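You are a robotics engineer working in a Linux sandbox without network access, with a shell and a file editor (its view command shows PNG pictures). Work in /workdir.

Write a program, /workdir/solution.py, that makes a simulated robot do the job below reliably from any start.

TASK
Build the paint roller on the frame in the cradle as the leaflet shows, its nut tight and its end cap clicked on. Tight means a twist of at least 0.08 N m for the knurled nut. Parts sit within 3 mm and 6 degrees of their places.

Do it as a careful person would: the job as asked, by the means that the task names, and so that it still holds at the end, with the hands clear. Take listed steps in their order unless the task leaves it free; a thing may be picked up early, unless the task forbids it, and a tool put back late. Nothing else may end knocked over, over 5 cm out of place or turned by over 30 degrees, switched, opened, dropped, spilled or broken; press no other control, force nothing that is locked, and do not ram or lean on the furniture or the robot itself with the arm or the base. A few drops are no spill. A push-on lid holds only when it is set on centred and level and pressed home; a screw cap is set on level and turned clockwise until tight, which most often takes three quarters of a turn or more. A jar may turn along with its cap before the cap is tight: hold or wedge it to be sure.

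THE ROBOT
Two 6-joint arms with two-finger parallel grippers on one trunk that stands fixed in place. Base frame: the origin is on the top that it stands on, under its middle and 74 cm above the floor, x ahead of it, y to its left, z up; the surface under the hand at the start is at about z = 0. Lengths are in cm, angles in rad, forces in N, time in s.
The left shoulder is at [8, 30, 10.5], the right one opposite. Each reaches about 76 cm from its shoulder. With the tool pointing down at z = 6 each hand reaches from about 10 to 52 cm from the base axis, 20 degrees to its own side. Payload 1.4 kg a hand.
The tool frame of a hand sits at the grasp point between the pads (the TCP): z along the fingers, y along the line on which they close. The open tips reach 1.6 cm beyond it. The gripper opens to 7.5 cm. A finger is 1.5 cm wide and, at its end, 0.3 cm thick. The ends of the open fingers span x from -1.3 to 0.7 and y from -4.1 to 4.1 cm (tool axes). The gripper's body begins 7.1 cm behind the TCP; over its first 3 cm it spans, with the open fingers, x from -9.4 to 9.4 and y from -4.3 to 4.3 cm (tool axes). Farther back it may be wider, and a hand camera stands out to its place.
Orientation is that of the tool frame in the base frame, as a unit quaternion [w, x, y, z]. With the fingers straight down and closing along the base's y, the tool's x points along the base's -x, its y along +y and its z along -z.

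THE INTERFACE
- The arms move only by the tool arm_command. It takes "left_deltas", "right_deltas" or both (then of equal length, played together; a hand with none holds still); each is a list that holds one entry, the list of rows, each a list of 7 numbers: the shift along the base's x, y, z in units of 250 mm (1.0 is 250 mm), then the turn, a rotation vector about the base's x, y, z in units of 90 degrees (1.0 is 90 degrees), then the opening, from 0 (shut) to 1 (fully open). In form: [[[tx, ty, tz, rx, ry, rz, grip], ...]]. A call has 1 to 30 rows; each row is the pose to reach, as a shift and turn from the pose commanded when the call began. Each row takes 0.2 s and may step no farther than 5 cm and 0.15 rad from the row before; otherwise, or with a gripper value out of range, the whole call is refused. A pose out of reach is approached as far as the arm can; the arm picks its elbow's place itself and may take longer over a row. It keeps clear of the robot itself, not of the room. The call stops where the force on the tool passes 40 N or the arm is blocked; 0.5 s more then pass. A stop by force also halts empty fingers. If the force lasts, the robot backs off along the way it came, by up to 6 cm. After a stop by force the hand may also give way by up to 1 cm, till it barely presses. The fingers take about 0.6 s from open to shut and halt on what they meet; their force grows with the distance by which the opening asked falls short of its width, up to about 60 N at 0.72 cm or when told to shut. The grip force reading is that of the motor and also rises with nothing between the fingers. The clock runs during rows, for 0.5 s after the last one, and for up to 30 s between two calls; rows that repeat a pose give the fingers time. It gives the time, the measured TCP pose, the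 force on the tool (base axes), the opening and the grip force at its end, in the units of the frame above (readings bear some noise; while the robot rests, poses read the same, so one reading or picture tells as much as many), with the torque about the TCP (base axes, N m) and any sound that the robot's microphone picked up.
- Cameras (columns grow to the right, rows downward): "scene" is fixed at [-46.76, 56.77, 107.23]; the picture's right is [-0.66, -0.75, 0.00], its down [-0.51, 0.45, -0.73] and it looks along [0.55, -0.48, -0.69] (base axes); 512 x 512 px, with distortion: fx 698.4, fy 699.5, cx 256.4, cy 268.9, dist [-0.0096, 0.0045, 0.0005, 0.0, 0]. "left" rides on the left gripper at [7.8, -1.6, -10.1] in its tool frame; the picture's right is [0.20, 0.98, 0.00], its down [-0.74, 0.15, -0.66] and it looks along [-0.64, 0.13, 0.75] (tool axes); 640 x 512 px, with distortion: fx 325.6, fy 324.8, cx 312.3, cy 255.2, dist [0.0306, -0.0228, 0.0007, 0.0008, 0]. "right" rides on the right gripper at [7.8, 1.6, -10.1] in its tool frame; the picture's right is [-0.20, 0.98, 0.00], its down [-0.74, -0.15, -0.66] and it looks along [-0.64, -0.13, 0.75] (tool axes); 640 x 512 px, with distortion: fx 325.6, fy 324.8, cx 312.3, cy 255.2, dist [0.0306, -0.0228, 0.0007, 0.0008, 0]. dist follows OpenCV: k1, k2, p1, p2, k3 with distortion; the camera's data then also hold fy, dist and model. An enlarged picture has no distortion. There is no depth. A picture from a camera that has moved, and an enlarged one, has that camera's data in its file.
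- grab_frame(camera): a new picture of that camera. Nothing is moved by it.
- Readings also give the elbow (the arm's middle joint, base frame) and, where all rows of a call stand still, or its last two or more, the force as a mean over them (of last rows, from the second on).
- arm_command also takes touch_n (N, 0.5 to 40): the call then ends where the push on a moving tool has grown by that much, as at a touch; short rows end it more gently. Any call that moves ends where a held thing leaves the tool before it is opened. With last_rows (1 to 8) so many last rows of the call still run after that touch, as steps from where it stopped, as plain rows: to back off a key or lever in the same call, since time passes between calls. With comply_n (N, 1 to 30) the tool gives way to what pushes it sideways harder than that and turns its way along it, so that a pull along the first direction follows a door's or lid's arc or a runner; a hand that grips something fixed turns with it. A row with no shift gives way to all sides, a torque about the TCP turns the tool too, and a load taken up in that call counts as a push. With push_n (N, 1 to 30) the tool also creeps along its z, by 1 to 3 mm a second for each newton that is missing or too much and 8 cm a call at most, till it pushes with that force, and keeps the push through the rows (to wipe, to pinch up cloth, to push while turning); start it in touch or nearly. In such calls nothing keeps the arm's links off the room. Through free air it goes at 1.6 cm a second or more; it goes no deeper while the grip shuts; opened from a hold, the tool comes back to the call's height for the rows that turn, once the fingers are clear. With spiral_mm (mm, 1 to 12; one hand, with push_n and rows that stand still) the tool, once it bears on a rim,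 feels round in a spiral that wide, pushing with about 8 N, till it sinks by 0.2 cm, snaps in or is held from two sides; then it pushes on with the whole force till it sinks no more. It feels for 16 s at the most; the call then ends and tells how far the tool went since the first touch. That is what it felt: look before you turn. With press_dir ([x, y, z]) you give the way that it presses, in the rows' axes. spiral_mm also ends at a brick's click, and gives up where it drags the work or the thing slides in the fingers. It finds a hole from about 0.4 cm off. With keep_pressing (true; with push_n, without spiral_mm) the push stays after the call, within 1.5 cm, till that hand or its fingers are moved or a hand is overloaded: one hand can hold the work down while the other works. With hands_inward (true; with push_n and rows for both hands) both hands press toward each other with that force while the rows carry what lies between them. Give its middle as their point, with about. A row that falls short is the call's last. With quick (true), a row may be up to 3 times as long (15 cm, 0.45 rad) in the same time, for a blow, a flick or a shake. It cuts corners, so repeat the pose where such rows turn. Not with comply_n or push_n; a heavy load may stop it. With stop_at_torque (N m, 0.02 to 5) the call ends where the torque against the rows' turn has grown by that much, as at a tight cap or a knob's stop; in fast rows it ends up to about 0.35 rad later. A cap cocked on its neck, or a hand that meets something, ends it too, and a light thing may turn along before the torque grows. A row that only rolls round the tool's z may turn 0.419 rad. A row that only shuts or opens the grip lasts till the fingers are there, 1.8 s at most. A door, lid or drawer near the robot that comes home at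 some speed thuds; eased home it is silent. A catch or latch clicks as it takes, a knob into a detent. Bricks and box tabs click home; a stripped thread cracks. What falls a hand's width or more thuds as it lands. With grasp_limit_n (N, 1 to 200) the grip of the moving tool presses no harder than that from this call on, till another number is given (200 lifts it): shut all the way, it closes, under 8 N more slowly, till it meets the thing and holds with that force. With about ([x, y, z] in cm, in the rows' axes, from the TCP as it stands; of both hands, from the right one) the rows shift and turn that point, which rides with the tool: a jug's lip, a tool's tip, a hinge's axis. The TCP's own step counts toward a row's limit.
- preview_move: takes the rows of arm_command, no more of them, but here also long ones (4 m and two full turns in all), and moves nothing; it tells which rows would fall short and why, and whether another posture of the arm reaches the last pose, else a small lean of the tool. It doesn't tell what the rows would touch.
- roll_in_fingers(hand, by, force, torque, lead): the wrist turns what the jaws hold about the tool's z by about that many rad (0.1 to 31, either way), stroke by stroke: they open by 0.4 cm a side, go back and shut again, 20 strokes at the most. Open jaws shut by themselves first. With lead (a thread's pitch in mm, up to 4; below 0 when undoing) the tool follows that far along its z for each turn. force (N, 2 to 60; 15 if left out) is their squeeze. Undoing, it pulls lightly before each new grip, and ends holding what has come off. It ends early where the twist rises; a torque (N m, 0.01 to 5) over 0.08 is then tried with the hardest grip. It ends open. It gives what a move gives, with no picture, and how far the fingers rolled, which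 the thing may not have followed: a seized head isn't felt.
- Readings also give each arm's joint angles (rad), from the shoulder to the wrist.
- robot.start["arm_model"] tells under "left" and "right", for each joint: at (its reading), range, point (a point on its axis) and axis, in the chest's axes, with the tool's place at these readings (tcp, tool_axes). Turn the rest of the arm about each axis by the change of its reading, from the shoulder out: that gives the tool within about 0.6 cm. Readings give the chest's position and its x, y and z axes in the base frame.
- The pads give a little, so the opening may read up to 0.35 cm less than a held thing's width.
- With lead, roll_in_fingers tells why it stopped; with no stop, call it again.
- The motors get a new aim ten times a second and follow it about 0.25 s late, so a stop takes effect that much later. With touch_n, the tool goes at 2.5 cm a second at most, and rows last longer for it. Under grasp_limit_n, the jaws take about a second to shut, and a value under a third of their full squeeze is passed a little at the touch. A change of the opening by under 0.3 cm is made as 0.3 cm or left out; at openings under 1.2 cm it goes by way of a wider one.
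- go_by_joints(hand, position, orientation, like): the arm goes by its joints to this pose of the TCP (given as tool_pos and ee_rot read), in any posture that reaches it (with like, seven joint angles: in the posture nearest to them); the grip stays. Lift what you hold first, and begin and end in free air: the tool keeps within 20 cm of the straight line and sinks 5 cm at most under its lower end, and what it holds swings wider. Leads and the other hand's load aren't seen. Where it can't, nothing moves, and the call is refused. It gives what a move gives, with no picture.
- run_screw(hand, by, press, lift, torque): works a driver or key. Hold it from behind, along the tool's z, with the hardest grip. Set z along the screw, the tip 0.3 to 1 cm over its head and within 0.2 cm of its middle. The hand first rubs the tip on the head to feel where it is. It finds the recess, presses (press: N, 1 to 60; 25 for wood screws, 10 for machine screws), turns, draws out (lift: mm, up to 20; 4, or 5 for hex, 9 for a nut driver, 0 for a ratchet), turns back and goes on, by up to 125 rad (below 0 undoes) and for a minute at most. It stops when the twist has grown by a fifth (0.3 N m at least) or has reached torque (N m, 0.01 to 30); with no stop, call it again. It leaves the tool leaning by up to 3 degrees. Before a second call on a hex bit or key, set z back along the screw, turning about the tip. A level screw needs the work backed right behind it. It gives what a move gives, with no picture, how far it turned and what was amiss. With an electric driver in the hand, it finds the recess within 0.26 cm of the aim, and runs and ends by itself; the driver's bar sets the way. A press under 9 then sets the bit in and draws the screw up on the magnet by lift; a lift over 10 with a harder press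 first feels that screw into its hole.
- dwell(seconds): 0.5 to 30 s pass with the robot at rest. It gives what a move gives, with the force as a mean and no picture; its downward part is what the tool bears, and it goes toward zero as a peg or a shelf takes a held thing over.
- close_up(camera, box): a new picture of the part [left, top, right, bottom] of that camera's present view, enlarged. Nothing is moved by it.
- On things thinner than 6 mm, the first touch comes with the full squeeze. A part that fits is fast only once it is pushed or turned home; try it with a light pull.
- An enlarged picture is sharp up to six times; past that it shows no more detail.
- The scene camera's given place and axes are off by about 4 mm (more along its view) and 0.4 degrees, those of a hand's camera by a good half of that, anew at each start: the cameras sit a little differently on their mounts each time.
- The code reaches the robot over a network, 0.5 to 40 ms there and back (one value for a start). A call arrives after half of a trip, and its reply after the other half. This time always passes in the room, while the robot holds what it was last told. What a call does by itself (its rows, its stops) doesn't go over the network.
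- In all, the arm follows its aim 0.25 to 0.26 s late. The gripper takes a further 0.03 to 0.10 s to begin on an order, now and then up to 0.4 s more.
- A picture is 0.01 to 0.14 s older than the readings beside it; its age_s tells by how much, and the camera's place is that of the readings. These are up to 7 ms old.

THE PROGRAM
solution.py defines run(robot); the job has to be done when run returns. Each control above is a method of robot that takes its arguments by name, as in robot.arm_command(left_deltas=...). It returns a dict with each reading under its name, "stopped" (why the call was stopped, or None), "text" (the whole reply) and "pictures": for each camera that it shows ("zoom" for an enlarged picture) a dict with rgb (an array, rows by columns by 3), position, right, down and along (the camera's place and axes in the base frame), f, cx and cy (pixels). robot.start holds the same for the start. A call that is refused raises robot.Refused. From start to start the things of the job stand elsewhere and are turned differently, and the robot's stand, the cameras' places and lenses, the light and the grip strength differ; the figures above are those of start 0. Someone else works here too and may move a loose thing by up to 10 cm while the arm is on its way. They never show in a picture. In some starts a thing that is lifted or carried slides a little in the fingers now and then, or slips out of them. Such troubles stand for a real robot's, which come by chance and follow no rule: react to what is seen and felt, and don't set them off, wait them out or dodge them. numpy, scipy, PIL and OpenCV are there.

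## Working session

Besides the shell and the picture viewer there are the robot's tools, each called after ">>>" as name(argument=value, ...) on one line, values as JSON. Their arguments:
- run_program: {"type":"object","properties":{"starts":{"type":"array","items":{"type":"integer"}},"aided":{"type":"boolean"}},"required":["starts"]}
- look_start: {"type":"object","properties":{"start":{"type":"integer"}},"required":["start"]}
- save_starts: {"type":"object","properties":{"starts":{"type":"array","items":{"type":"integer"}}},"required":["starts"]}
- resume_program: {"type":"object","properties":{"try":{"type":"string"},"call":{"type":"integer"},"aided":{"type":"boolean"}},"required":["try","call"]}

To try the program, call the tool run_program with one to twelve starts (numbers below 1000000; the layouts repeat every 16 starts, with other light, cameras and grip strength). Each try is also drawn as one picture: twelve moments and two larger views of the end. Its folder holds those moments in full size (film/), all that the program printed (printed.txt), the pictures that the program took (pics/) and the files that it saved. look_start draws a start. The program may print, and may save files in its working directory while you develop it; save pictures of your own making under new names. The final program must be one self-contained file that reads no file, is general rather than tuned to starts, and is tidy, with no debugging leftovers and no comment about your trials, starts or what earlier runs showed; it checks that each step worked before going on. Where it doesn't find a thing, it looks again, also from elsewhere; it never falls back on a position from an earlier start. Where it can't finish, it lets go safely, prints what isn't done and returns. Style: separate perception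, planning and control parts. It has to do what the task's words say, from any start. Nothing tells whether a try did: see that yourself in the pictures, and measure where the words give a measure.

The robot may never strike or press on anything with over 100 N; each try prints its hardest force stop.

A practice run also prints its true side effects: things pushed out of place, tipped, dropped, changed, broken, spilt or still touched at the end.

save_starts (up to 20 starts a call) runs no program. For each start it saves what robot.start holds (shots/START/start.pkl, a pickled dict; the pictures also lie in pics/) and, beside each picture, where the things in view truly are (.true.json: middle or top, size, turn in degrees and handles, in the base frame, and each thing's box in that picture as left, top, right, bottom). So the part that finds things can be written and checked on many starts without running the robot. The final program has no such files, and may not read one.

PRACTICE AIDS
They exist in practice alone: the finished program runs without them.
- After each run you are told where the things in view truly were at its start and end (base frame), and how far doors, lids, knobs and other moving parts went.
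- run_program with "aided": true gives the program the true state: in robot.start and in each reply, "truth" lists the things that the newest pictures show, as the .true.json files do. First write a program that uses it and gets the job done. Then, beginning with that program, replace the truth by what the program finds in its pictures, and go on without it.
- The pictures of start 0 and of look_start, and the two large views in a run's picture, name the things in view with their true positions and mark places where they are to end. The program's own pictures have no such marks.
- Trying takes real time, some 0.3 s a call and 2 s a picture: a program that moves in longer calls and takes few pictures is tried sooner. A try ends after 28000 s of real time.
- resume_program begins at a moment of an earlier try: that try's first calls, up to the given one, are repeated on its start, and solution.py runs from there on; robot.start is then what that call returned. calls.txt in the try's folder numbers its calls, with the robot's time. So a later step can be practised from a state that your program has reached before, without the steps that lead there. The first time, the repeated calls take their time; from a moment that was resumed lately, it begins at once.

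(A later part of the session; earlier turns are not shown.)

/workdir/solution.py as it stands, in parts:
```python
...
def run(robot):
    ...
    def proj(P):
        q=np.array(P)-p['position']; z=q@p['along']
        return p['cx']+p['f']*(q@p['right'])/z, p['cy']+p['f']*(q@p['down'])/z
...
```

```bash
cd /workdir; cat > dev/p0_geometry.py <<'EOF'
import math

import cv2
import numpy as np
from scipy.spatial import ConvexHull
from scipy.spatial.transform import Rotation

# ======================================================================================
# Geometry.  Lengths are in cm, angles in rad, poses are 4 x 4 matrices.
# ======================================================================================

DEG = math.pi / 180
EX, EY, EZ = np.eye(3)


def pose(position=(0, 0, 0), rotation=None):
    matrix = np.eye(4)
    matrix[:3, 3] = position
    if rotation is not None:
        matrix[:3, :3] = rotation
    return matrix


def turn(vector):
    return cv2.Rodrigues(np.asarray(vector, float))[0]


def turn_vector(rotation):
    return Rotation.from_matrix(rotation).as_rotvec()


def turn_onto(a, b):
    """The shortest rotation that takes direction a to direction b."""
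    axis = np.cross(a, b)
    return turn(unit(axis) * math.atan2(np.linalg.norm(axis), np.dot(a, b)))


def twist(x):
    """The pose of six numbers: a shift and a rotation vector."""
    return pose(x[:3], turn(x[3:]))


def untwist(matrix):
    return np.r_[matrix[:3, 3], turn_vector(matrix[:3, :3])]


def inverse(matrix):
    return pose(-matrix[:3, :3].T @ matrix[:3, 3], matrix[:3, :3].T)


def carry(matrix, points):
    return np.asarray(points, float) @ matrix[:3, :3].T + matrix[:3, 3]


def unit(vectors):
    vectors = np.asarray(vectors, float)
    return vectors / np.maximum(np.linalg.norm(vectors, axis=-1, keepdims=True), 1e-12)


def angle_between(a, b):
    return math.atan2(np.linalg.norm(np.cross(a, b)), np.dot(a, b))


def ring(radius, height, count):
    a = (np.arange(count) + 0.5) * 2 * math.pi / count
    return np.c_[radius * np.cos(a), radius * np.sin(a), np.full(count, float(height))]


class Hull:
    """A convex solid."""

    def __init__(self, corners):
        self.corners = np.asarray(corners, float)
        planes = ConvexHull(self.corners).equations
        _, distinct = np.unique(planes.round(5), axis=0, return_index=True)
        self.normals, self.offsets = planes[distinct, :3], planes[distinct, 3]

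    def clearance(self, points):
        """About how far outside the points lie; below zero inside."""
        return (points @ self.normals.T + self.offsets).max(-1)

    def hides(self, eye, points, margin):
        """Which sight lines from the eye pass through the solid, grown by the margin."""
        start = self.normals @ eye + self.offsets - margin
        rate = (points - eye) @ self.normals.T
        crossing = -start / np.where(np.abs(rate) < 1e-9, 1e-9, rate)
        enter = np.where(rate < 0, crossing, 0).max(1)
        leave = np.where(rate >= 0, crossing, 1).min(1)
        return np.maximum(enter, 0) < np.minimum(leave, 1)


class Shape:
    """A rigid thing as the edges that a camera sees of it and the solids that hide them."""

    def __init__(self):
        self.solids, self.lines, self.circles, self.cones = [], [], [], []

    def box(self, xs, ys, zs):
        self.solids.append(Hull([[x, y, z] for x in xs for y in ys for z in zs]))
        self.lines += [((xs[0], y, z), (xs[1], y, z)) for y in ys for z in zs]
        self.lines += [((x, ys[0], z), (x, ys[1], z)) for x in xs for z in zs]
        self.lines += [((x, y, zs[0]), (x, y, zs[1])) for x in xs for y in ys]
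        return self

    def lathe(self, profile, origin=(0, 0, 0), axis=EZ, rims=None):
        """A convex body of revolution from (radius, height) pairs; rims picks its sharp ones."""
        frame = pose(origin, turn_onto(EZ, unit(axis)))
        self.solids.append(Hull(carry(frame, np.vstack([ring(r, h, 24) for r, h in profile]))))
        self.cones += [(frame, a, b) for a, b in zip(profile, profile[1:])]
        self.circles += [(frame, *profile[i]) for i in (range(len(profile)) if rims is None else rims)]
        return self

    def circle(self, radius, height):
        self.circles.append((np.eye(4), radius, height))
        return self

    def limbs(self, eye):
        """The straight outlines of the round bodies, as seen from the eye."""
        for frame, (r0, h0), (r1, h1) in self.cones:
            x, y, z = carry(inverse(frame), eye)
            cosine = (r0 + (r1 - r0) * (z - h0) / (h1 - h0)) / max(math.hypot(x, y), 1e-6)
            if abs(cosine) < 1:
                for side in (-1, 1):
                    a = math.atan2(y, x) + side * math.acos(cosine)
                    yield carry(frame, [[r * math.cos(a), r * math.sin(a), h] for r, h in ((r0, h0), (r1, h1))])

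    def edges(self, eye, step):
        """Points on the visible edges, about one step apart, and the edges' directions there."""
        points, tangents = [], []
        for a, b in self.lines + list(self.limbs(eye)):
            span = np.subtract(b, a)
            count = int(np.linalg.norm(span) / step)
            if count:
                points.append(a + np.outer((np.arange(count) + 0.5) / count, span))
                tangents.append(np.tile(unit(span), (count, 1)))
        for frame, radius, height in self.circles:
            around = ring(radius, height, max(10, int(2 * math.pi * radius / step)))
            points.append(carry(frame, around))
            tangents.append(unit(np.cross(EZ, around)) @ frame[:3, :3].T)
        points, tangents = np.vstack(points), np.vstack(tangents)
        seen = ~self.hides(eye, points, -0.008)
        return points[seen], tangents[seen]

    def hides(self, eye, points, margin):
        hidden = np.zeros(len(points), bool)
        for solid in self.solids:
            hidden |= solid.hides(eye, points, margin)
        return hidden
EOF
cat > dev/p2_vision.py <<'EOF'


# ======================================================================================
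# Perception: pictures and the fitting of shapes to them
# ======================================================================================

class View:
    """One picture with its lens; camera is the pose that the robot gave for it."""

    ORIENTATIONS = 8

    def __init__(self, picture):
        self.rgb = np.asarray(picture["rgb"], np.float32)
        self.size = np.array(self.rgb.shape[1::-1])
        axes = np.array([picture["right"], picture["down"], picture["along"]], float).T
        self.camera = pose(picture["position"], Rotation.from_matrix(axes).as_matrix())
        self.focal = np.array([picture["f"], picture.get("fy", picture["f"])], float)
        self.centre = np.array([picture["cx"], picture["cy"]], float)
        self.distortion = np.asarray(picture.get("dist", np.zeros(5)), float)
        self.smooth = cv2.GaussianBlur(self.rgb, (0, 0), 0.7)
        self._edge_maps = {}

    def pixels(self, points):
        """Where points, given in the camera's frame, show."""
        flat = points[..., :2] / np.maximum(points[..., 2:], 0.1)
        return self._distorted(flat) * self.focal + self.centre

    def rays(self, pixels):
        """The sight lines of pixels in the camera's frame, at a depth of one."""
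        seen = (np.asarray(pixels, float) - self.centre) / self.focal
        flat = seen
        for _ in range(3):
            flat = seen - (self._distorted(flat) - flat)
        return np.concatenate([flat, np.ones_like(flat[..., :1])], -1)

    def _distorted(self, flat):
        k1, k2, p1, p2, _ = self.distortion
        x, y = flat[..., 0], flat[..., 1]
        r2 = np.minimum(x * x + y * y, 2.0)
        gain = 1 + k1 * r2 + k2 * r2 * r2
        return np.stack([x * gain + 2 * p1 * x * y + p2 * (r2 + 2 * x * x),
                         y * gain + 2 * p2 * x * y + p1 * (r2 + 2 * y * y)], -1)

    def shows(self, pixels, margin=0):
        return ((pixels >= margin) & (pixels <= self.size - 1 - margin)).all(-1)

    def read(self, image, pixels):
        """The image's values at a two-dimensional array of pixels."""
        pixels = np.asarray(pixels, np.float32)
        return cv2.remap(image, pixels[..., 0], pixels[..., 1], cv2.INTER_LINEAR, borderMode=cv2.BORDER_REPLICATE)

    def edge_map(self, blur):
        """Per direction, how near each pixel is to an edge that runs across that direction."""
        if blur not in self._edge_maps:
            dx, dy = (cv2.Sobel(self.smooth, cv2.CV_32F, *order) / 8 for order in ((1, 0), (0, 1)))
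            xx, yy, xy = (dx * dx).sum(2), (dy * dy).sum(2), (dx * dy).sum(2)
            strength = np.sqrt(np.hypot(xx - yy, 2 * xy))
            strength = strength / (cv2.GaussianBlur(strength, (0, 0), 3) + 3 * np.median(strength) + 1)
            direction = np.arctan2(2 * xy, xx - yy)
            layers = []
            for k in range(self.ORIENTATIONS):
                agreement = np.maximum(np.cos(direction - 2 * math.pi * k / self.ORIENTATIONS), 0) ** 3
                layer = np.minimum(strength, 1) * agreement
                layer = cv2.dilate(layer, cv2.getStructuringElement(cv2.MORPH_ELLIPSE, (int(blur) // 2 * 2 + 1,) * 2))
                layers.append(cv2.GaussianBlur(layer, (0, 0), blur / 2))
            self._edge_maps[blur] = np.stack(layers)
        return self._edge_maps[blur]

    def nearest_edges(self, pixels, normals, reach):
        """Along each normal, the distance to the likeliest edge and that edge's contrast."""
        spacing = 0.5 if reach < 8 else 1.0
        along = np.arange(-reach - 1.5, reach + 1.51, spacing)
        line = pixels[:, None] + along[None, :, None] * normals[:, None]
        sideways = normals[:, None, ::-1] * [1, -1]
        profile = sum(self.read(self.smooth, line + k * sideways) for k in (-1.5, 0, 1.5)) / 3
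        lag = int(1 / spacing)
        slope = np.linalg.norm(profile[:, 2 * lag:] - profile[:, :-2 * lag], axis=2) / 2
        along = along[lag:-lag]
        before, here, after = slope[:, :-2], slope[:, 1:-1], slope[:, 2:]
        merit = np.sqrt(here) * np.exp(-(along[1:-1] / reach) ** 2) * ((here >= before) & (here > after))
        rows, best = np.arange(len(pixels)), merit.argmax(1)
        before, here, after = before[rows, best], here[rows, best], after[rows, best]
        fraction = np.clip((after - before) / np.maximum(2 * (2 * here - before - after), 1e-6), -0.5, 0.5)
        return along[1:-1][best] + fraction * spacing, here * (merit[rows, best] > 0)


class Outline:
    """The edges of a shape that one view shows of it, for a pose of the shape in its camera's frame.

    covers lists (shape, pose in the camera's frame) of things that may stand in front.
    """

    def __init__(self, view, shape, placed, covers=(), spacing=5):
        self.view = view
        eye = inverse(placed)[:3, 3]
        step = spacing * max(np.linalg.norm(eye), 8) / view.focal[0]
        points, tangents = shape.edges(eye, step)
        seen = carry(placed, points)
        keep = (seen[:, 2] > 2) & view.shows(view.pixels(seen), 3)
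        keep &= np.linalg.norm(np.cross(unit(points - eye), tangents), axis=1) > 0.25
        for cover, cover_placed in covers:
            back = inverse(cover_placed)
            keep &= ~cover.hides(back[:3, 3], carry(back, seen), 0.08)
        self.points, self.tangents = points[keep], tangents[keep]

    def drawn(self, placed):
        """The points' pixels and the edges' normals in the picture."""
        pixels = self.view.pixels(carry(placed, self.points))
        ahead = self.view.pixels(carry(placed, self.points + 0.02 * self.tangents))
        return pixels, unit(ahead - pixels)[:, ::-1] * [1, -1]

    def equations(self, placed, reach):
        """Edge misses in pixels, their change with a twist of the shape, and their weights."""
        pixels, normals = self.drawn(placed)
        miss, contrast = self.view.nearest_edges(pixels, normals, reach)
        x, y, z = carry(placed, self.points).T
        across = np.c_[normals, -(normals[:, 0] * x + normals[:, 1] * y) / z] * (self.view.focal[0] / z)[:, None]
        across = across @ placed[:3, :3]
        return miss, np.c_[across, np.cross(self.points, across)], np.clip((contrast - 1) / 4, 0, 1)

    def support(self, placed, tolerance):
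        """The share of the points that lie on an edge of the picture."""
        if len(self.points) == 0:
            return 0.0
        miss, _, weight = self.equations(placed, 3 * tolerance)
        return float(np.mean((np.abs(miss) < tolerance) * np.minimum(2 * weight, 1)))


def refine(view, shape, guess, spread, reaches, covers=(), start=None):
    """Draws a shape's pose onto the edges of a picture.

    guess is the expected pose in the camera's frame; the columns of spread are twists of the
    shape of one standard deviation each.  Returns the pose and the support that it finds.
    """
    placed = guess if start is None else start
    to_sigmas = np.linalg.pinv(spread)
    for reach in reaches:
        outline = Outline(view, shape, placed, covers)
        if len(outline.points) < 8:
            return placed, 0.0
        for _ in range(2):
            miss, jacobian, weight = outline.equations(placed, reach)
            jacobian = jacobian @ spread
            gone = to_sigmas @ untwist(inverse(guess) @ placed)
            change = np.zeros(len(gone))
            for scale in (reach / 2, reach / 3, reach / 4):
                trust = weight / (1 + ((miss - jacobian @ change) / scale) ** 2) ** 2 / scale ** 2 / 4
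                normal = jacobian.T @ (jacobian * trust[:, None]) + np.eye(len(gone))
                change = np.linalg.solve(normal, jacobian.T @ (trust * miss) - gone)
            placed = placed @ twist(spread @ change)
    return placed, outline.support(placed, max(1.0, reaches[-1] / 2.5))


def search(view, shape, guess, spread, blurs, covers=(), patches=(), keep=3):
    """The few poses near the guess that best match a picture's edges, found by sampling.

    patches lists (points of the shape, image) whose values are added to the match.
    """
    outline = Outline(view, shape, guess, covers, spacing=10)
    if len(outline.points) < 8:
        return [guess]
    normals = outline.drawn(guess)[1]
    layer = np.round(np.arctan2(normals[:, 1], normals[:, 0]) / math.pi * view.ORIENTATIONS).astype(int) % view.ORIENTATIONS
    random = np.random.default_rng(0)

    def lookup(samples, points):
        twists = samples @ spread.T
        turned = Rotation.from_rotvec(twists[:, 3:]).as_matrix()
        moved = points @ (guess[:3, :3] @ turned).transpose(0, 2, 1) + carry(guess, twists[:, :3])[:, None]
        pixels = np.clip(np.round(view.pixels(moved)), 0, view.size - 1).astype(int)
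        return pixels[..., 1], pixels[..., 0]

    def merit(samples, blur):
        value = view.edge_map(blur)[(layer, *lookup(samples, outline.points))].mean(1)
        for points, image in patches:
            value += image[lookup(samples, points)].mean(1)
        return value - 0.002 * (samples ** 2).sum(1)

    samples = random.normal(size=(3000, spread.shape[1])) * 1.2
    for blur in blurs:
        best = samples[np.argsort(-merit(samples, blur))[:40]]
        parents = best[random.integers(len(best), size=(3, 800))]
        samples = np.vstack([best, parents[0] + random.uniform(0.05, 0.6, (800, 1)) * (parents[1] - parents[2])])
    return [guess @ twist(spread @ x) for x in samples[np.argsort(-merit(samples, blurs[-1]))[:keep * 8:8]]]


def spread_about(frame, shift, angle):
    """Twists of one standard deviation along and about the axes of a frame, given in the shape's."""
    axes, origin = frame[:3, :3].T, frame[:3, 3]
    shifts = [np.r_[s * axis, 0, 0, 0] for s, axis in zip(np.broadcast_to(shift, 3), axes) if s]
    turns = [a * np.r_[np.cross(origin, axis), axis] for a, axis in zip(np.broadcast_to(angle, 3), axes) if a]
    return np.array(shifts + turns).T
EOF
cat > dev/dv.py <<'EOF'
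import pickle,glob,json,time,os
import numpy as np, cv2
from PIL import Image
np.set_printoptions(precision=3,suppress=True,linewidth=170)
def load(*names):
    g={}
    src=''.join(open(f).read() for n in names for f in sorted(glob.glob(f'/workdir/dev/{n}*.py')))
    exec(compile(src,'lib','exec'),g); return g
def overlay(view,items,scale=2,crop=None,label=''):
    im=cv2.resize(view.rgb.clip(0,255).astype(np.uint8),None,fx=scale,fy=scale,interpolation=cv2.INTER_CUBIC)
    for px,col in items:
        for u,v in px: cv2.circle(im,(int(round(((u+.5)*scale-.5)*8)),int(round(((v+.5)*scale-.5)*8))),8,col,-1,cv2.LINE_AA,3)
    if crop is not None: im=np.ascontiguousarray(im[int(crop[1]*scale):int(crop[3]*scale),int(crop[0]*scale):int(crop[2]*scale)])
    cv2.putText(im,label,(3,14),0,0.5,(255,0,255),1)
    return im
def sheet(ims,out,cols):
    w=max(i.shape[1] for i in ims); h=max(i.shape[0] for i in ims)
    m=np.zeros((h*((len(ims)+cols-1)//cols),w*cols,3),np.uint8)
    for k,i in enumerate(ims): m[k//cols*h:k//cols*h+i.shape[0],k%cols*w:k%cols*w+i.shape[1]]=i
    Image.fromarray(m).save(out)
EOF
cat > /tmp/c1.py <<'EOF'
import sys; sys.path.insert(0,'/workdir/dev')
from dv import *
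globals().update(load('p0','p2'))
D=dict(px0=-2.95,px1=24.15,py=3.0,pz=1.2,rx0=-1.15,ry=1.6,sy=.36,rz=3.0,cx0=3.65,cx1=7.75,cz=6.9,ox0=19.55,ox1=21.45,oy=2.25,oz=8.2,ey=1.37,ez=10,tx0=23.2,tx1=24.1,tz=10,ty=2.2,wz=3.8,wr=.55,tip=16.4,hz=9.5,h0=10.9,h1=12.0,h2=22,h3=23.1,hr=1.3,hr0=.85,hr3=.9,bx=7.5,ax=4.5,thr=14.2,sr=.3)
def cradle(D):
    g=type('G',(),D); s=Shape()
    s.box((g.px0,g.px1),(-g.py,g.py),(0,g.pz))
    for k in (-1,1):
        s.box((g.rx0,g.cx0),(k*g.sy,k*g.ry),(g.pz,g.rz))
        s.box((g.cx0,g.cx1),(k*g.sy,k*g.ry),(g.pz,g.cz))
        s.box((g.cx1,g.ox0),(k*g.sy,k*g.ry),(g.pz,g.rz))
        s.box((g.ox0,g.ox1),(k*g.ey,k*g.oy),(g.oz,g.ez))
    s.box((g.ox0,g.ox1),(-g.oy,g.oy),(g.pz,g.oz))
    s.box((g.tx0,g.tx1),(-g.ty,g.ty),(g.pz,g.tz))
    s.lathe([(g.sr,g.wz),(g.sr,g.tip-.1),(g.sr-.1,g.tip)],rims=[2])
    s.lathe([(g.wr,g.wz-.2),(g.wr,g.wz)],rims=[1])
    s.lathe([(g.hr0,g.h0),(g.hr,g.h1),(g.hr,g.h2),(g.hr3,g.h3)],(0,0,g.hz),EX,rims=[0,3])
    s.lathe([(.3,g.bx),(.3,g.h0)],(0,0,g.hz),EX,rims=[])
    d=np.array([g.bx-g.ax,0,g.hz-2.4]); s.lathe([(.3,0),(.3,np.linalg.norm(d))],(g.ax,0,2.4),d,rims=[])
    return s
def green(v):
    r,g,b=v.smooth.transpose(2,0,1)
    return cv2.GaussianBlur(((g>1.3*r+3)&(g>1.15*b)).astype(np.float32),(0,0),2)*0.15
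if __name__=='__main__':
  S=cradle(D); W=pose([25,1,0]); ims=[]; res=[]
  hp=np.array([[x,y,9.5] for x in np.arange(12,22,1.) for y in (-.8,.8)])
  for st in (1,7,14):
    log=pickle.load(open(f'/workdir/runs/004_start{st}/log.pkl','rb'))
    for i,e in enumerate(log):
        if e['cam']=='scene' or (e['box'] and e['box'][0]==260) or e['read'][e['cam']+'_width']<7: continue
        v=View(e['pic']); g=inverse(v.camera)@W
        q=e['read'][e['cam']+'_ee_rot']; T=pose(e['read'][e['cam']+'_tool_pos'],Rotation.from_quat([*q[1:],q[0]]).as_matrix())
        sp=spread_about(inverse(W)@T,.5,2.5*DEG)
        t=time.time()
        c=search(v,S,g,sp,(12,12,8,8,5,5,3),patches=[(hp,green(v))])
        P,s=max((refine(v,S,g,sp,(6,4,3,2.5),start=x) for x in c),key=lambda a:a[1])
        err=untwist(inverse(T)@W@inverse(P)@inverse(v.camera)@T)
        print(st,i,e['cam'],bool(e['box']),'%.2f'%s,err[:3],err[3:]/DEG,'%.1f'%(time.time()-t))
        res.append((st,i,P,s))
        if st==7: ims.append(overlay(v,[(Outline(v,S,P).drawn(P)[0],(0,255,255))],1.5,(100,0,640,330) if not e['box'] else None,f'{i} {s:.2f}'))
  sheet(ims[1:5]+ims[7:11],'/tmp/a.png',3); pickle.dump(res,open('/tmp/res.pkl','wb'))
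EOF
python3 /tmp/c1.py
```

```text
1 3 left False 0.71 [-0.232  0.238 -0.319] [-1.106 -1.268 -1.896] 0.6
1 4 left False 0.74 [-0.673 -0.363 -0.155] [-1.404 -0.94  -0.81 ] 0.7
1 5 left False 0.82 [-0.368 -0.547 -0.271] [-0.068 -1.669 -0.876] 0.6
1 6 left False 0.75 [-0.985 -0.139  0.042] [-1.719  0.071 -0.504] 0.5
1 7 left False 0.71 [-0.746 -0.534 -0.294] [-0.602 -0.763 -0.262] 0.5
1 8 left False 0.67 [-0.711 -0.573 -0.259] [-1.169 -1.344 -0.615] 0.6
1 9 left False 0.70 [-0.316 -0.227 -0.031] [-2.251 -0.772 -1.093] 0.7
1 10 left False 0.73 [-0.923 -0.565  0.152] [-1.288 -1.128 -0.476] 0.7
1 11 left False 0.71 [-0.647 -0.325 -0.104] [-1.393 -1.005 -1.034] 0.7
1 12 left True 0.74 [-0.663 -0.32  -0.029] [-1.429 -1.011 -1.018] 1.1
1 13 left False 0.73 [-0.603 -0.4   -0.176] [-1.355 -0.656 -0.739] 0.7
1 14 left True 0.73 [-0.594 -0.412 -0.16 ] [-1.33  -0.744 -0.734] 1.0
1 20 right False 0.80 [ 0.28  -0.582 -0.228] [ 1.604  3.288 -1.724] 0.6
1 21 right False 0.83 [ 0.572 -0.915 -0.102] [ 1.154  3.21  -1.993] 0.6
1 22 right True 0.72 [ 0.653 -0.927 -0.164] [ 1.145  3.01  -1.953] 0.7
1 23 right False 0.77 [ 0.709 -0.278 -0.075] [-0.721  3.633 -1.169] 0.5
1 24 right False 0.76 [-0.107 -0.724 -0.122] [ 2.664  1.698 -3.188] 0.6
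1 25 right False 0.81 [ 0.694 -0.674 -0.234] [ 1.183  3.554 -1.939] 0.5
1 26 right False 0.78 [ 0.332 -0.359 -0.052] [ 1.033  2.493 -2.58 ] 0.6
1 27 right False 0.80 [ 0.687 -0.363  0.017] [ 0.303  3.816 -1.032] 0.6
1 28 right False 0.78 [ 0.492 -0.775 -0.049] [ 1.406  2.751 -2.539] 0.6
1 29 right False 0.77 [ 0.435 -0.681 -0.201] [ 1.216  3.159 -2.303] 0.7
1 30 right True 0.77 [ 0.486 -0.707 -0.241] [ 1.219  3.06  -2.205] 0.8
1 31 right False 0.81 [ 0.707 -0.824 -0.154] [ 1.097  3.747 -2.013] 0.6
1 32 right True 0.71 [ 0.722 -0.84  -0.211] [ 1.087  3.499 -1.985] 0.6
7 3 left False 0.73 [-0.077 -0.092 -0.377] [-0.374 -1.384 -0.854] 0.6
7 4 left False 0.76 [-0.524 -0.245 -0.537] [-0.516 -0.504 -0.413] 0.6
7 5 left False 0.84 [-0.353 -0.28  -0.508] [ 0.018 -0.55  -0.591] 0.6
7 6 left False 0.80 [-0.694 -0.121 -0.381] [-0.635 -0.194 -0.096] 0.5
7 7 left False 0.71 [-0.597 -0.261 -0.427] [-0.495 -0.445 -0.092] 0.5
7 8 left False 0.71 [-0.455 -0.401 -0.303] [-1.152 -1.02  -0.343] 0.6
7 9 left False 0.67 [-0.321 -0.334 -0.349] [-1.204 -0.949 -0.331] 0.6
7 10 left False 0.74 [-0.61  -0.345 -0.427] [-0.339 -0.605 -0.127] 0.7
7 11 left False 0.71 [-0.542 -0.173 -0.337] [-0.761 -0.614 -0.578] 0.7
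7 12 left True 0.74 [-0.451 -0.136 -0.532] [-0.303 -0.632 -0.512] 1.1
7 13 left False 0.73 [-0.485 -0.248 -0.538] [-0.511 -0.396 -0.332] 0.6
7 14 left True 0.72 [-0.436 -0.213 -0.602] [-0.294 -0.434 -0.35 ] 0.9
7 20 right False 0.86 [-0.004 -0.543 -0.05 ] [-0.039  1.269 -2.758] 0.6
7 21 right False 0.83 [ 0.3  -0.79  0.04] [-0.032  1.485 -2.737] 0.7
7 22 right True 0.76 [ 0.381 -0.807  0.058] [-0.086  1.328 -2.755] 0.6
7 23 right False 0.75 [ 0.392 -0.468  0.124] [-1.078  1.205 -2.459] 0.5
7 24 right False 0.81 [ 0.014 -0.568 -0.03 ] [ 1.042  1.253 -3.263] 0.6
7 25 right False 0.78 [ 0.313 -0.396 -0.018] [-0.119  1.718 -3.1  ] 0.5
7 26 right False 0.79 [ 0.218 -0.447  0.12 ] [ 0.076  1.044 -3.014] 0.6
7 27 right False 0.83 [ 0.19  -0.438  0.198] [-0.464  1.424 -2.389] 0.6
7 28 right False 0.77 [ 0.31  -0.592  0.152] [ 0.049  1.46  -2.911] 0.7
7 29 right False 0.79 [ 0.251 -0.753  0.042] [-0.045  1.431 -2.67 ] 0.7
7 30 right True 0.78 [ 0.279 -0.751  0.01 ] [-0.     1.367 -2.568] 0.8
7 31 right False 0.83 [ 0.341 -0.687  0.096] [-0.019  1.628 -2.849] 0.6
7 32 right True 0.73 [ 0.446 -0.717  0.048] [-0.097  1.46  -2.837] 0.7
14 3 left False 0.73 [0.166 0.652 0.21 ] [-1.616  2.684  1.603] 0.6
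14 4 left False 0.72 [0.391 1.143 0.026] [-1.247  3.458  1.924] 0.6
14 5 left False 0.80 [-0.341  1.044  0.121] [-3.044  1.601  2.932] 0.6
14 6 left False 0.75 [ 0.714  0.461 -0.01 ] [0.799 3.408 1.13 ] 0.5
14 7 left False 0.75 [ 0.469  1.071 -0.014] [-0.957  3.515  2.195] 0.5
14 8 left False 0.69 [0.315 0.859 0.131] [-1.927  2.802  2.029] 0.6
14 9 left False 0.66 [0.576 0.324 0.237] [-0.013  2.648  1.156] 0.6
14 10 left False 0.69 [0.333 1.153 0.094] [-1.534  3.53   2.006] 0.7
14 11 left False 0.69 [ 0.314  1.108 -0.116] [-1.266  3.215  1.913] 0.7
14 12 left True 0.70 [ 0.31   1.129 -0.099] [-1.167  3.277  1.944] 1.1
14 13 left False 0.70 [0.389 1.085 0.042] [-1.332  3.489  2.032] 0.6
14 14 left True 0.70 [0.423 1.117 0.016] [-1.149  3.502  2.063] 1.0
14 20 right False 0.83 [ 0.327 -0.858 -0.191] [1.06  1.952 0.145] 0.6
14 21 right False 0.84 [ 0.633 -1.163 -0.356] [0.915 2.08  0.087] 0.6
14 22 right True 0.76 [ 0.646 -1.187 -0.343] [0.827 2.167 0.088] 0.7
14 23 right False 0.77 [ 0.772 -0.447 -0.09 ] [-0.535  2.98   0.527] 0.5
14 24 right False 0.71 [-0.042 -1.188 -0.298] [ 1.901  0.967 -0.589] 0.6
14 25 right False 0.84 [ 0.684 -0.935 -0.301] [ 0.673  2.474 -0.129] 0.5
14 26 right False 0.80 [ 0.535 -0.656 -0.23 ] [ 0.979  1.707 -0.351] 0.6
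14 27 right False 0.84 [ 0.628 -0.456 -0.083] [0.161 2.788 0.628] 0.7
14 28 right False 0.79 [ 0.683 -0.866 -0.151] [ 1.305  2.144 -0.287] 0.7
14 29 right False 0.78 [ 0.61  -1.076 -0.336] [ 0.897  2.075 -0.032] 0.7
14 30 right True 0.77 [ 0.613 -1.089 -0.351] [0.907 2.026 0.043] 0.8
14 31 right False 0.84 [ 0.645 -1.139 -0.269] [0.942 2.323 0.049] 0.6
14 32 right True 0.75 [ 0.682 -1.169 -0.279] [0.813 2.346 0.031] 0.7
```

View /tmp/a.png

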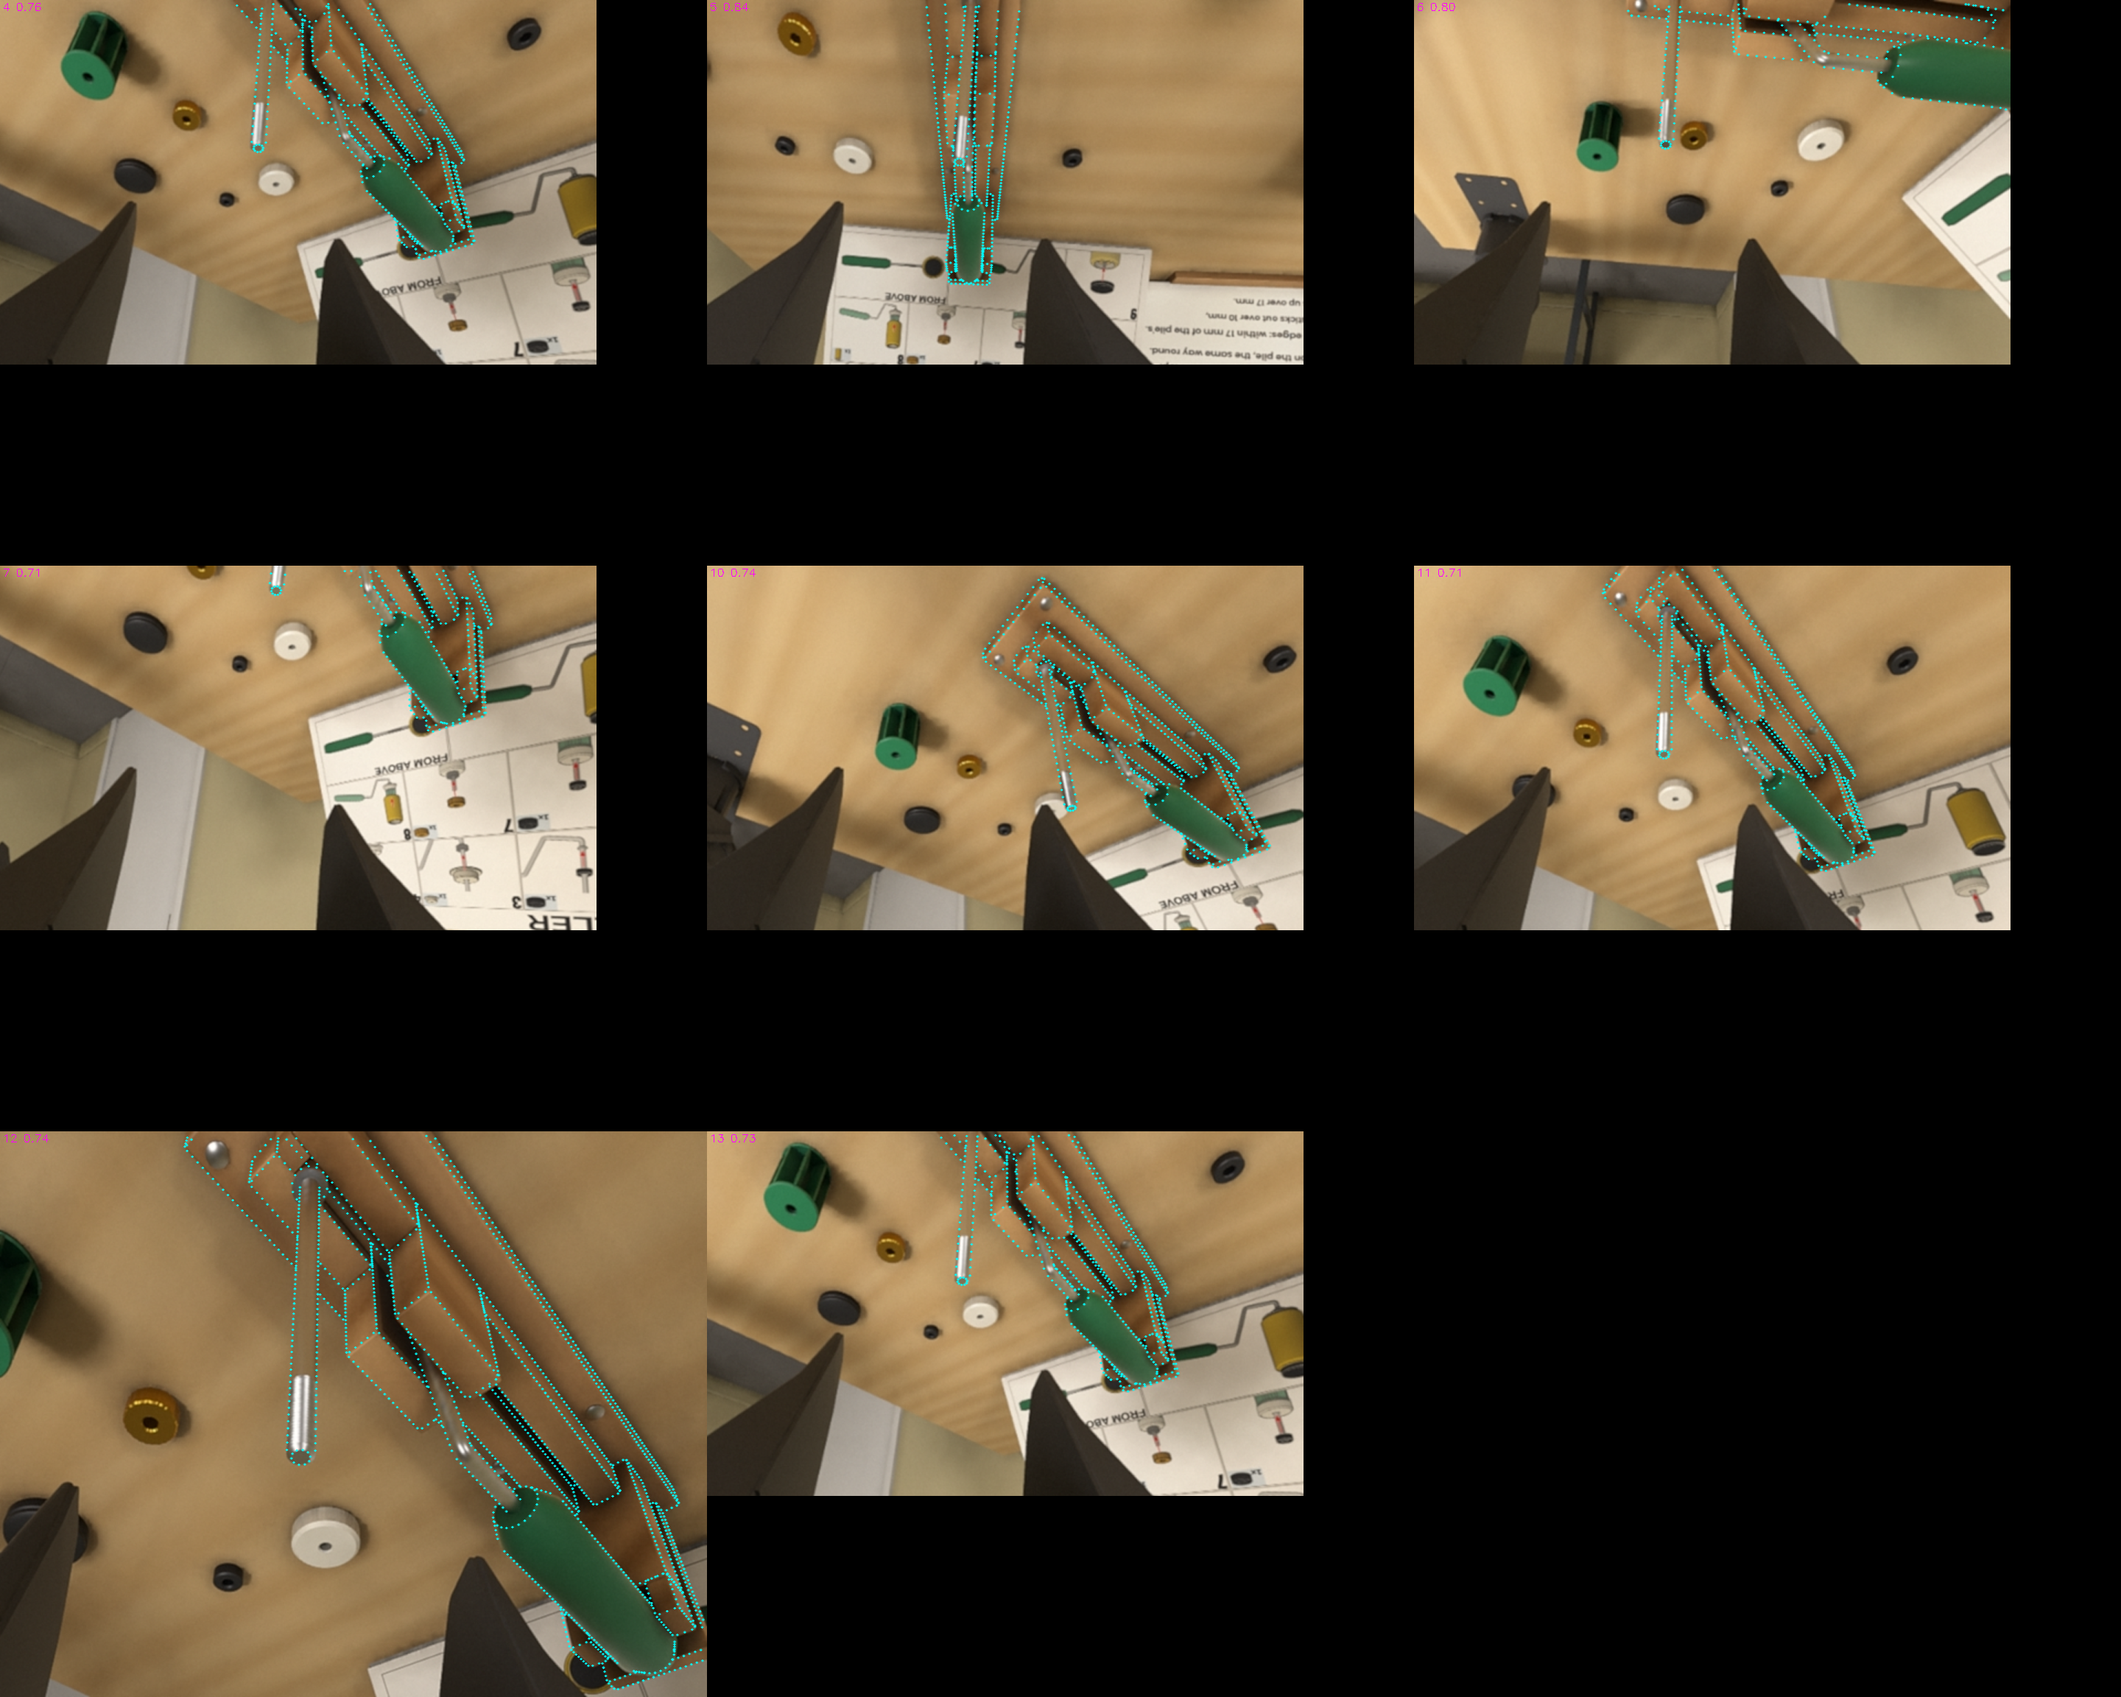

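```bash
cd /workdir
cat >> dev/dv.py <<'EOF'
def all_edges(L,shape,eye,step):
    h=shape.hides; shape.hides=lambda e,p,m: np.zeros(len(p),bool)
    P,T=shape.edges(eye,step); del shape.hides
    return P,T
def bundle(L,build,D,free,items,iters=5,reach=(3,2.5,2,2,2),sig=0.1,verbose=True):
    """items: dict(view,P,spread,covers,[arg]); refines dims D[free] and poses."""
    D=dict(D); D0=dict(D)
    for it in range(iters):
        cache={}
        def shapes(arg):
            if arg not in cache:
                a=() if arg is None else (arg,)
                cache[arg]=(build(D,*a),[build({**D,k:D[k]+1e-4},*a) for k in free])
            return cache[arg]
        H=np.eye(len(free))/sig**2; b=np.array([(D0[k]-D[k])/sig**2 for k in free]); back=[]; rms=[]
        for e in items:
            S,Sk=shapes(e.get('arg'))
            v,P=e['view'],e['P']; eye=L['inverse'](P)[:3,3]
            o=L['Outline'](v,S,P,e.get('covers',()),spacing=4)
            step=4*max(np.linalg.norm(eye),8)/v.focal[0]
            A,_=all_edges(L,S,eye,step)
            from scipy.spatial import cKDTree
            idx=cKDTree(A).query(o.points)[1]
            r=reach[min(it,len(reach)-1)]*e.get('rs',1)
            miss,J,w=o.equations(P,r)
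            K=np.zeros((len(miss),len(free)))
            for j,s in enumerate(Sk):
                B,_=all_edges(L,s,eye,step)
                if len(B)==len(A): K[:,j]=(J[:,:3]*(B-A)[idx]).sum(1)/1e-4
            w=w/(1+(miss/(r/3))**2)**2/e.get('rs',1)**2
            J=J@e['spread']; g=np.linalg.pinv(e['spread'])@L['untwist'](L['inverse'](e['guess'])@P) if 'guess' in e else np.zeros(J.shape[1])
            N=np.linalg.inv(J.T@(J*w[:,None])+np.eye(J.shape[1])); C=K.T@(J*w[:,None]); bj=J.T@(w*miss)-g
            H+=K.T@(K*w[:,None])-C@N@C.T; b+=K.T@(w*miss)-C@N@bj
            back.append((N,C,bj)); rms.append(np.sqrt((w*miss**2).sum()/w.sum()))
        x=np.linalg.solve(H,b)
        for k,d in zip(free,x): D[k]+=d
        for e,(N,C,bj) in zip(items,back): e['P']=e['P']@L['twist'](e['spread']@N@(bj-C.T@x))
        if verbose: print(it,'rms',np.mean(rms).round(3),'step',np.abs(x).max().round(3))
    sd=np.sqrt(np.diag(np.linalg.inv(H)))
    print(', '.join('%s=%.3f(%d)'%(k,D[k],1000*s) for k,s in zip(free,sd)))
    return D
EOF
cp /tmp/c1.py dev/c1.py; cat > /tmp/c2.py <<'EOF'
import sys; sys.path.insert(0,'/workdir/dev')
from dv import *
from c1 import *
L=load('p0','p2')
res=pickle.load(open('/tmp/res.pkl','rb'))
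logs={st:pickle.load(open(f'/workdir/runs/004_start{st}/log.pkl','rb')) for st in (1,7,14)}
items=[dict(view=View(logs[st][i]['pic']),P=P,spread=np.diag([1,1,1,.1,.1,.1]),st=st,i=i,rs=1.5 if logs[st][i]['box'] else 1) for st,i,P,s in res]
free=[k for k in D if k not in('tip','thr','px0')]
D2=bundle(L,cradle,D,free,items,iters=7)
pickle.dump((D2,[(e['st'],e['i'],e['P']) for e in items]),open('/tmp/res2.pkl','wb'))
EOF
time python3 /tmp/c2.py
```

```text
0 rms 0.464 step 0.123
1 rms 0.376 step 0.054
2 rms 0.316 step 0.038
3 rms 0.31 step 0.033
4 rms 0.307 step 0.027
5 rms 0.306 step 0.016
6 rms 0.306 step 0.01
px1=24.023(25), py=2.976(2), pz=1.191(7), rx0=-1.182(4), ry=1.583(1), sy=0.348(0), rz=2.985(6), cx0=3.607(3), cx1=7.779(6), cz=7.017(5), ox0=19.489(16), ox1=21.464(18), oy=2.171(2), oz=8.156(9), ey=1.351(3), ez=9.855(7), tx0=23.035(19), tx1=24.023(21), tz=9.858(8), ty=2.165(3), wz=3.987(12), wr=0.560(3), hz=9.486(5), h0=10.808(9), h1=12.197(20), h2=21.992(33), h3=22.959(35), hr=1.299(1), hr0=0.789(2), hr3=0.903(17), bx=7.492(10), ax=4.556(24), sr=0.302(0)
real	0m58.001s
user	1m20.766s
sys	0m1.015s
```

```bash
cd /workdir; cat > /tmp/c3.py <<'EOF'
import sys; sys.path.insert(0,'/workdir/dev')
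from dv import *
globals().update(load('p0','p2'))
D,res=pickle.load(open('/tmp/res2.pkl','rb'))
logs={st:pickle.load(open(f'/workdir/runs/004_start{st}/log.pkl','rb')) for st in (1,7,14)}
W=pose([25,1,0])
def screws(m,q):
    T=np.eye(4); out=[]
    for a,p,at,qi in zip(m['axis'],m['point'],m['at'],q):
        if np.linalg.norm(a)<.5: continue
        a=unit(a); p=np.array(p)+[0,0,10.5]
        out.append((T[:3,:3]@a,carry(T,p)))
        R=turn(a*(qi-at)); T=T@pose(p-R@p,R)
    return out,T@pose(np.array(m['tcp'])+[0,0,10.5],np.array(m['tool_axes']).T)
for st in (1,7,14):
  am=pickle.load(open(f'/workdir/shots/{st}/start.pkl','rb'))['arm_model']
  for h in ('left','right'):
    A=[];B=[];Z=[]
    for s,i,P in res:
        e=logs[s][i]
        if s!=st or e['cam']!=h or e['box']: continue
        v=View(e['pic']); q=e['read'][h+'_ee_rot']; T=pose(e['read'][h+'_tool_pos'],Rotation.from_quat([*q[1:],q[0]]).as_matrix())
        err=untwist(inverse(T)@W@inverse(P)@inverse(v.camera)@T)
        sc,F=screws(am[h],e['read'][h+'_joint angles'])
        J=np.array([np.r_[T[:3,:3].T@np.cross(a,T[:3,3]-p),T[:3,:3].T@a] for a,p in sc]).T
        dq=np.linalg.solve(J,err)
        if st!=1: print(st,h,i,'dq',dq/DEG,'fk',np.abs(F[:3,3]-T[:3,3]).max().round(2), np.array(e['read'][h+'_joint angles'])[[0,1,3,4,5,6]].round(2))
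        A.append(np.c_[J,np.eye(6)]);B.append(err)
    w=np.tile([1/.05]*3+[1/(.2*DEG)]*3,len(A)); A=np.vstack(A);B=np.concatenate(B)
    pr=np.r_[[2*DEG]*6,[.2]*3,[.25*DEG]*3]
    x=np.linalg.solve((A.T*w*w)@A+np.diag(1/pr**2),(A.T*w*w)@B)
    r=(B-A@x).reshape(-1,6)
    print(st,h,'offs',x[:6]/DEG,'mount',x[6:9],'res',r[:,:3].std(0),r[:,3:].std(0)/DEG)
EOF
python3 /tmp/c3.py
```

```text
1 left offs [ 1.204 -0.156  0.355 -1.123  1.508  1.922] mount [-0.412  0.095 -0.072] res [0.205 0.13  0.126] [0.237 0.198 0.442]
1 right offs [-0.224  1.441 -0.624  1.989  1.534 -2.296] mount [-0.256  0.031 -0.461] res [0.157 0.145 0.063] [0.203 0.29  0.308]
7 left 3 dq [ 0.955  0.194 -1.383  0.427  1.046  1.458] fk 0.04 [ 0.51 -0.22  1.56  1.38  1.58  0.02]
7 left 4 dq [ 0.298  1.153 -2.891  1.477  0.27   0.695] fk 0.02 [ 1.    0.15  1.3   1.3   1.57 -0.01]
7 left 5 dq [-0.07   1.026 -2.197  0.839  0.226  0.437] fk 0.02 [1.04 0.21 1.23 1.42 1.84 0.73]
7 left 6 dq [ 1.009  0.863 -2.368  0.822  0.711  1.247] fk 0.02 [ 0.95  0.22  1.22  1.43  1.31 -0.72]
7 left 7 dq [ 0.426  1.262 -2.914  1.455  0.416  0.534] fk 0.04 [1.   0.   1.32 1.2  1.58 0.01]
7 left 8 dq [ 0.406  1.371 -3.013  1.325  0.462  0.755] fk 0.02 [0.79 0.4  1.06 1.3  1.58 0.01]
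7 left 9 dq [ 0.914  0.242 -1.239  0.35   0.925  1.283] fk 0.02 [ 0.58  0.36  1.24  1.21  1.36 -0.55]
7 left 10 dq [ 0.481  1.418 -2.79   1.009  0.235  0.576] fk 0.02 [1.18 0.13 1.35 1.4  1.58 0.  ]
7 left 11 dq [ 0.361  1.34  -2.568  0.86   0.641  0.915] fk 0.02 [1.   0.29 1.18 1.44 1.58 0.01]
7 left 13 dq [ 0.38   1.347 -3.053  1.641  0.38   0.686] fk 0.02 [ 0.99  0.15  1.31  1.29  1.57 -0.01]
7 left offs [ 0.246  0.064 -0.708  0.269  0.243  0.596] mount [-0.407 -0.078 -0.089] res [0.097 0.058 0.091] [0.186 0.174 0.152]
7 right 20 dq [-1.03   1.578 -1.58   1.455 -0.613 -3.8  ] fk 0.04 [ 0.5  -0.21  1.55  1.38  1.57  0.02]
7 right 21 dq [-1.04   1.467 -1.484  1.792 -0.478 -3.698] fk 0.06 [ 1.02  0.22  1.22  1.3   1.57 -0.01]
7 right 23 dq [-0.469  2.096 -2.168  2.14  -0.033 -3.291] fk 0.04 [ 0.99  0.28  1.14  1.44  1.32 -0.72]
7 right 24 dq [-0.712  1.587 -1.916  1.996 -0.349 -3.567] fk 0.04 [1.06 0.29 1.13 1.44 1.83 0.72]
7 right 25 dq [-0.587  1.416 -1.42   1.88  -0.529 -3.572] fk 0.03 [ 1.02  0.06  1.26  1.2   1.57 -0.01]
7 right 26 dq [-0.608  2.083 -2.709  2.234 -0.568 -3.629] fk 0.03 [ 0.82  0.48  0.95  1.33  1.56 -0.01]
7 right 27 dq [-0.176  2.373 -2.994  2.539  0.166 -3.123] fk 0.04 [ 0.62  0.41  1.17  1.23  1.36 -0.54]
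7 right 28 dq [-0.894  1.237 -0.909  1.383 -0.408 -3.77 ] fk 0.04 [1.21 0.2  1.27 1.4  1.57 0.  ]
7 right 29 dq [-0.975  1.483 -1.626  1.832 -0.398 -3.637] fk 0.02 [1.02 0.36 1.08 1.47 1.58 0.01]
7 right 31 dq [-0.861  1.47  -1.372  1.815 -0.423 -3.663] fk 0.03 [ 1.02  0.22  1.24  1.29  1.57 -0.  ]
7 right offs [-0.233  1.017 -0.652  1.189  0.101 -3.066] mount [-0.143 -0.222 -0.054] res [0.117 0.103 0.045] [0.122 0.144 0.122]
14 left 3 dq [-0.425  2.919 -2.53   2.726  1.232 -2.183] fk 0.03 [ 0.49 -0.21  1.56  1.36  1.57  0.  ]
14 left 4 dq [-1.251  3.205 -3.809  4.329  0.678 -3.111] fk 0.04 [ 1.    0.16  1.3   1.31  1.56 -0.02]
14 left 5 dq [-1.265  2.989 -3.484  3.622  0.863 -3.308] fk 0.02 [1.04 0.2  1.24 1.41 1.83 0.72]
14 left 6 dq [-0.346  2.993 -3.616  4.157  1.485 -2.337] fk 0.02 [ 0.95  0.21  1.22  1.42  1.32 -0.72]
14 left 7 dq [-1.489  2.983 -3.312  4.033  0.03  -3.267] fk 0.02 [ 1.   -0.    1.33  1.2   1.58  0.02]
14 left 8 dq [-0.808  4.227 -5.961  5.364  0.878 -2.68 ] fk 0.06 [0.78 0.4  1.07 1.29 1.57 0.01]
14 left 9 dq [ 0.209  3.501 -4.472  4.353  1.578 -1.877] fk 0.03 [ 0.58  0.36  1.24  1.21  1.36 -0.55]
14 left 10 dq [-1.328  3.042 -3.119  3.767  0.939 -3.318] fk 0.04 [1.18 0.13 1.34 1.4  1.57 0.  ]
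14 left 11 dq [-1.146  3.135 -4.116  4.437  0.786 -3.057] fk 0.03 [1.   0.28 1.19 1.43 1.58 0.01]
14 left 13 dq [-1.148  3.18  -3.765  4.334  0.696 -3.074] fk 0.03 [1.   0.15 1.31 1.29 1.58 0.01]
14 left offs [-0.644  1.31  -0.862  2.57   1.303 -2.549] mount [-0.548  0.082 -0.021] res [0.15  0.165 0.103] [0.19  0.189 0.096]
14 right 20 dq [-1.988  1.746 -2.104  2.659 -0.048 -1.878] fk 0.02 [ 0.49 -0.22  1.57  1.38  1.57  0.01]
14 right 21 dq [-1.627  1.151 -1.867  3.043  0.187 -1.413] fk 0.03 [ 1.02  0.23  1.2   1.31  1.57 -0.01]
14 right 23 dq [-0.891  2.352 -3.257  3.869  0.995 -1.105] fk 0.09 [ 0.98  0.28  1.14  1.44  1.31 -0.72]
14 right 24 dq [-1.333  0.471 -0.823  2.08   0.381 -1.326] fk 0.03 [1.06 0.27 1.14 1.43 1.83 0.71]
14 right 25 dq [-1.498  1.3   -1.77   3.125 -0.199 -1.3  ] fk 0.02 [ 1.02  0.06  1.26  1.2   1.56 -0.02]
14 right 26 dq [-0.868  2.039 -3.285  3.568  0.195 -1.123] fk 0.03 [ 0.82  0.47  0.96  1.33  1.57 -0.  ]
14 right 27 dq [-0.325  2.638 -3.77   3.939  1.382 -0.405] fk 0.04 [ 0.62  0.41  1.17  1.23  1.36 -0.54]
14 right 28 dq [-1.226  1.017 -1.319  2.669  0.616 -1.477] fk 0.04 [1.2  0.22 1.25 1.42 1.57 0.  ]
14 right 29 dq [-1.388  1.351 -2.204  3.183  0.415 -1.402] fk 0.03 [1.02 0.36 1.08 1.46 1.57 0.  ]
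14 right 31 dq [-1.597  1.324 -1.941  3.169  0.181 -1.403] fk 0.05 [1.03 0.22 1.22 1.3  1.57 0.  ]
14 right offs [-0.255  0.658 -0.83   2.277  1.49  -0.347] mount [-0.172 -0.393 -0.019] res [0.141 0.127 0.073] [0.173 0.13  0.134]
```

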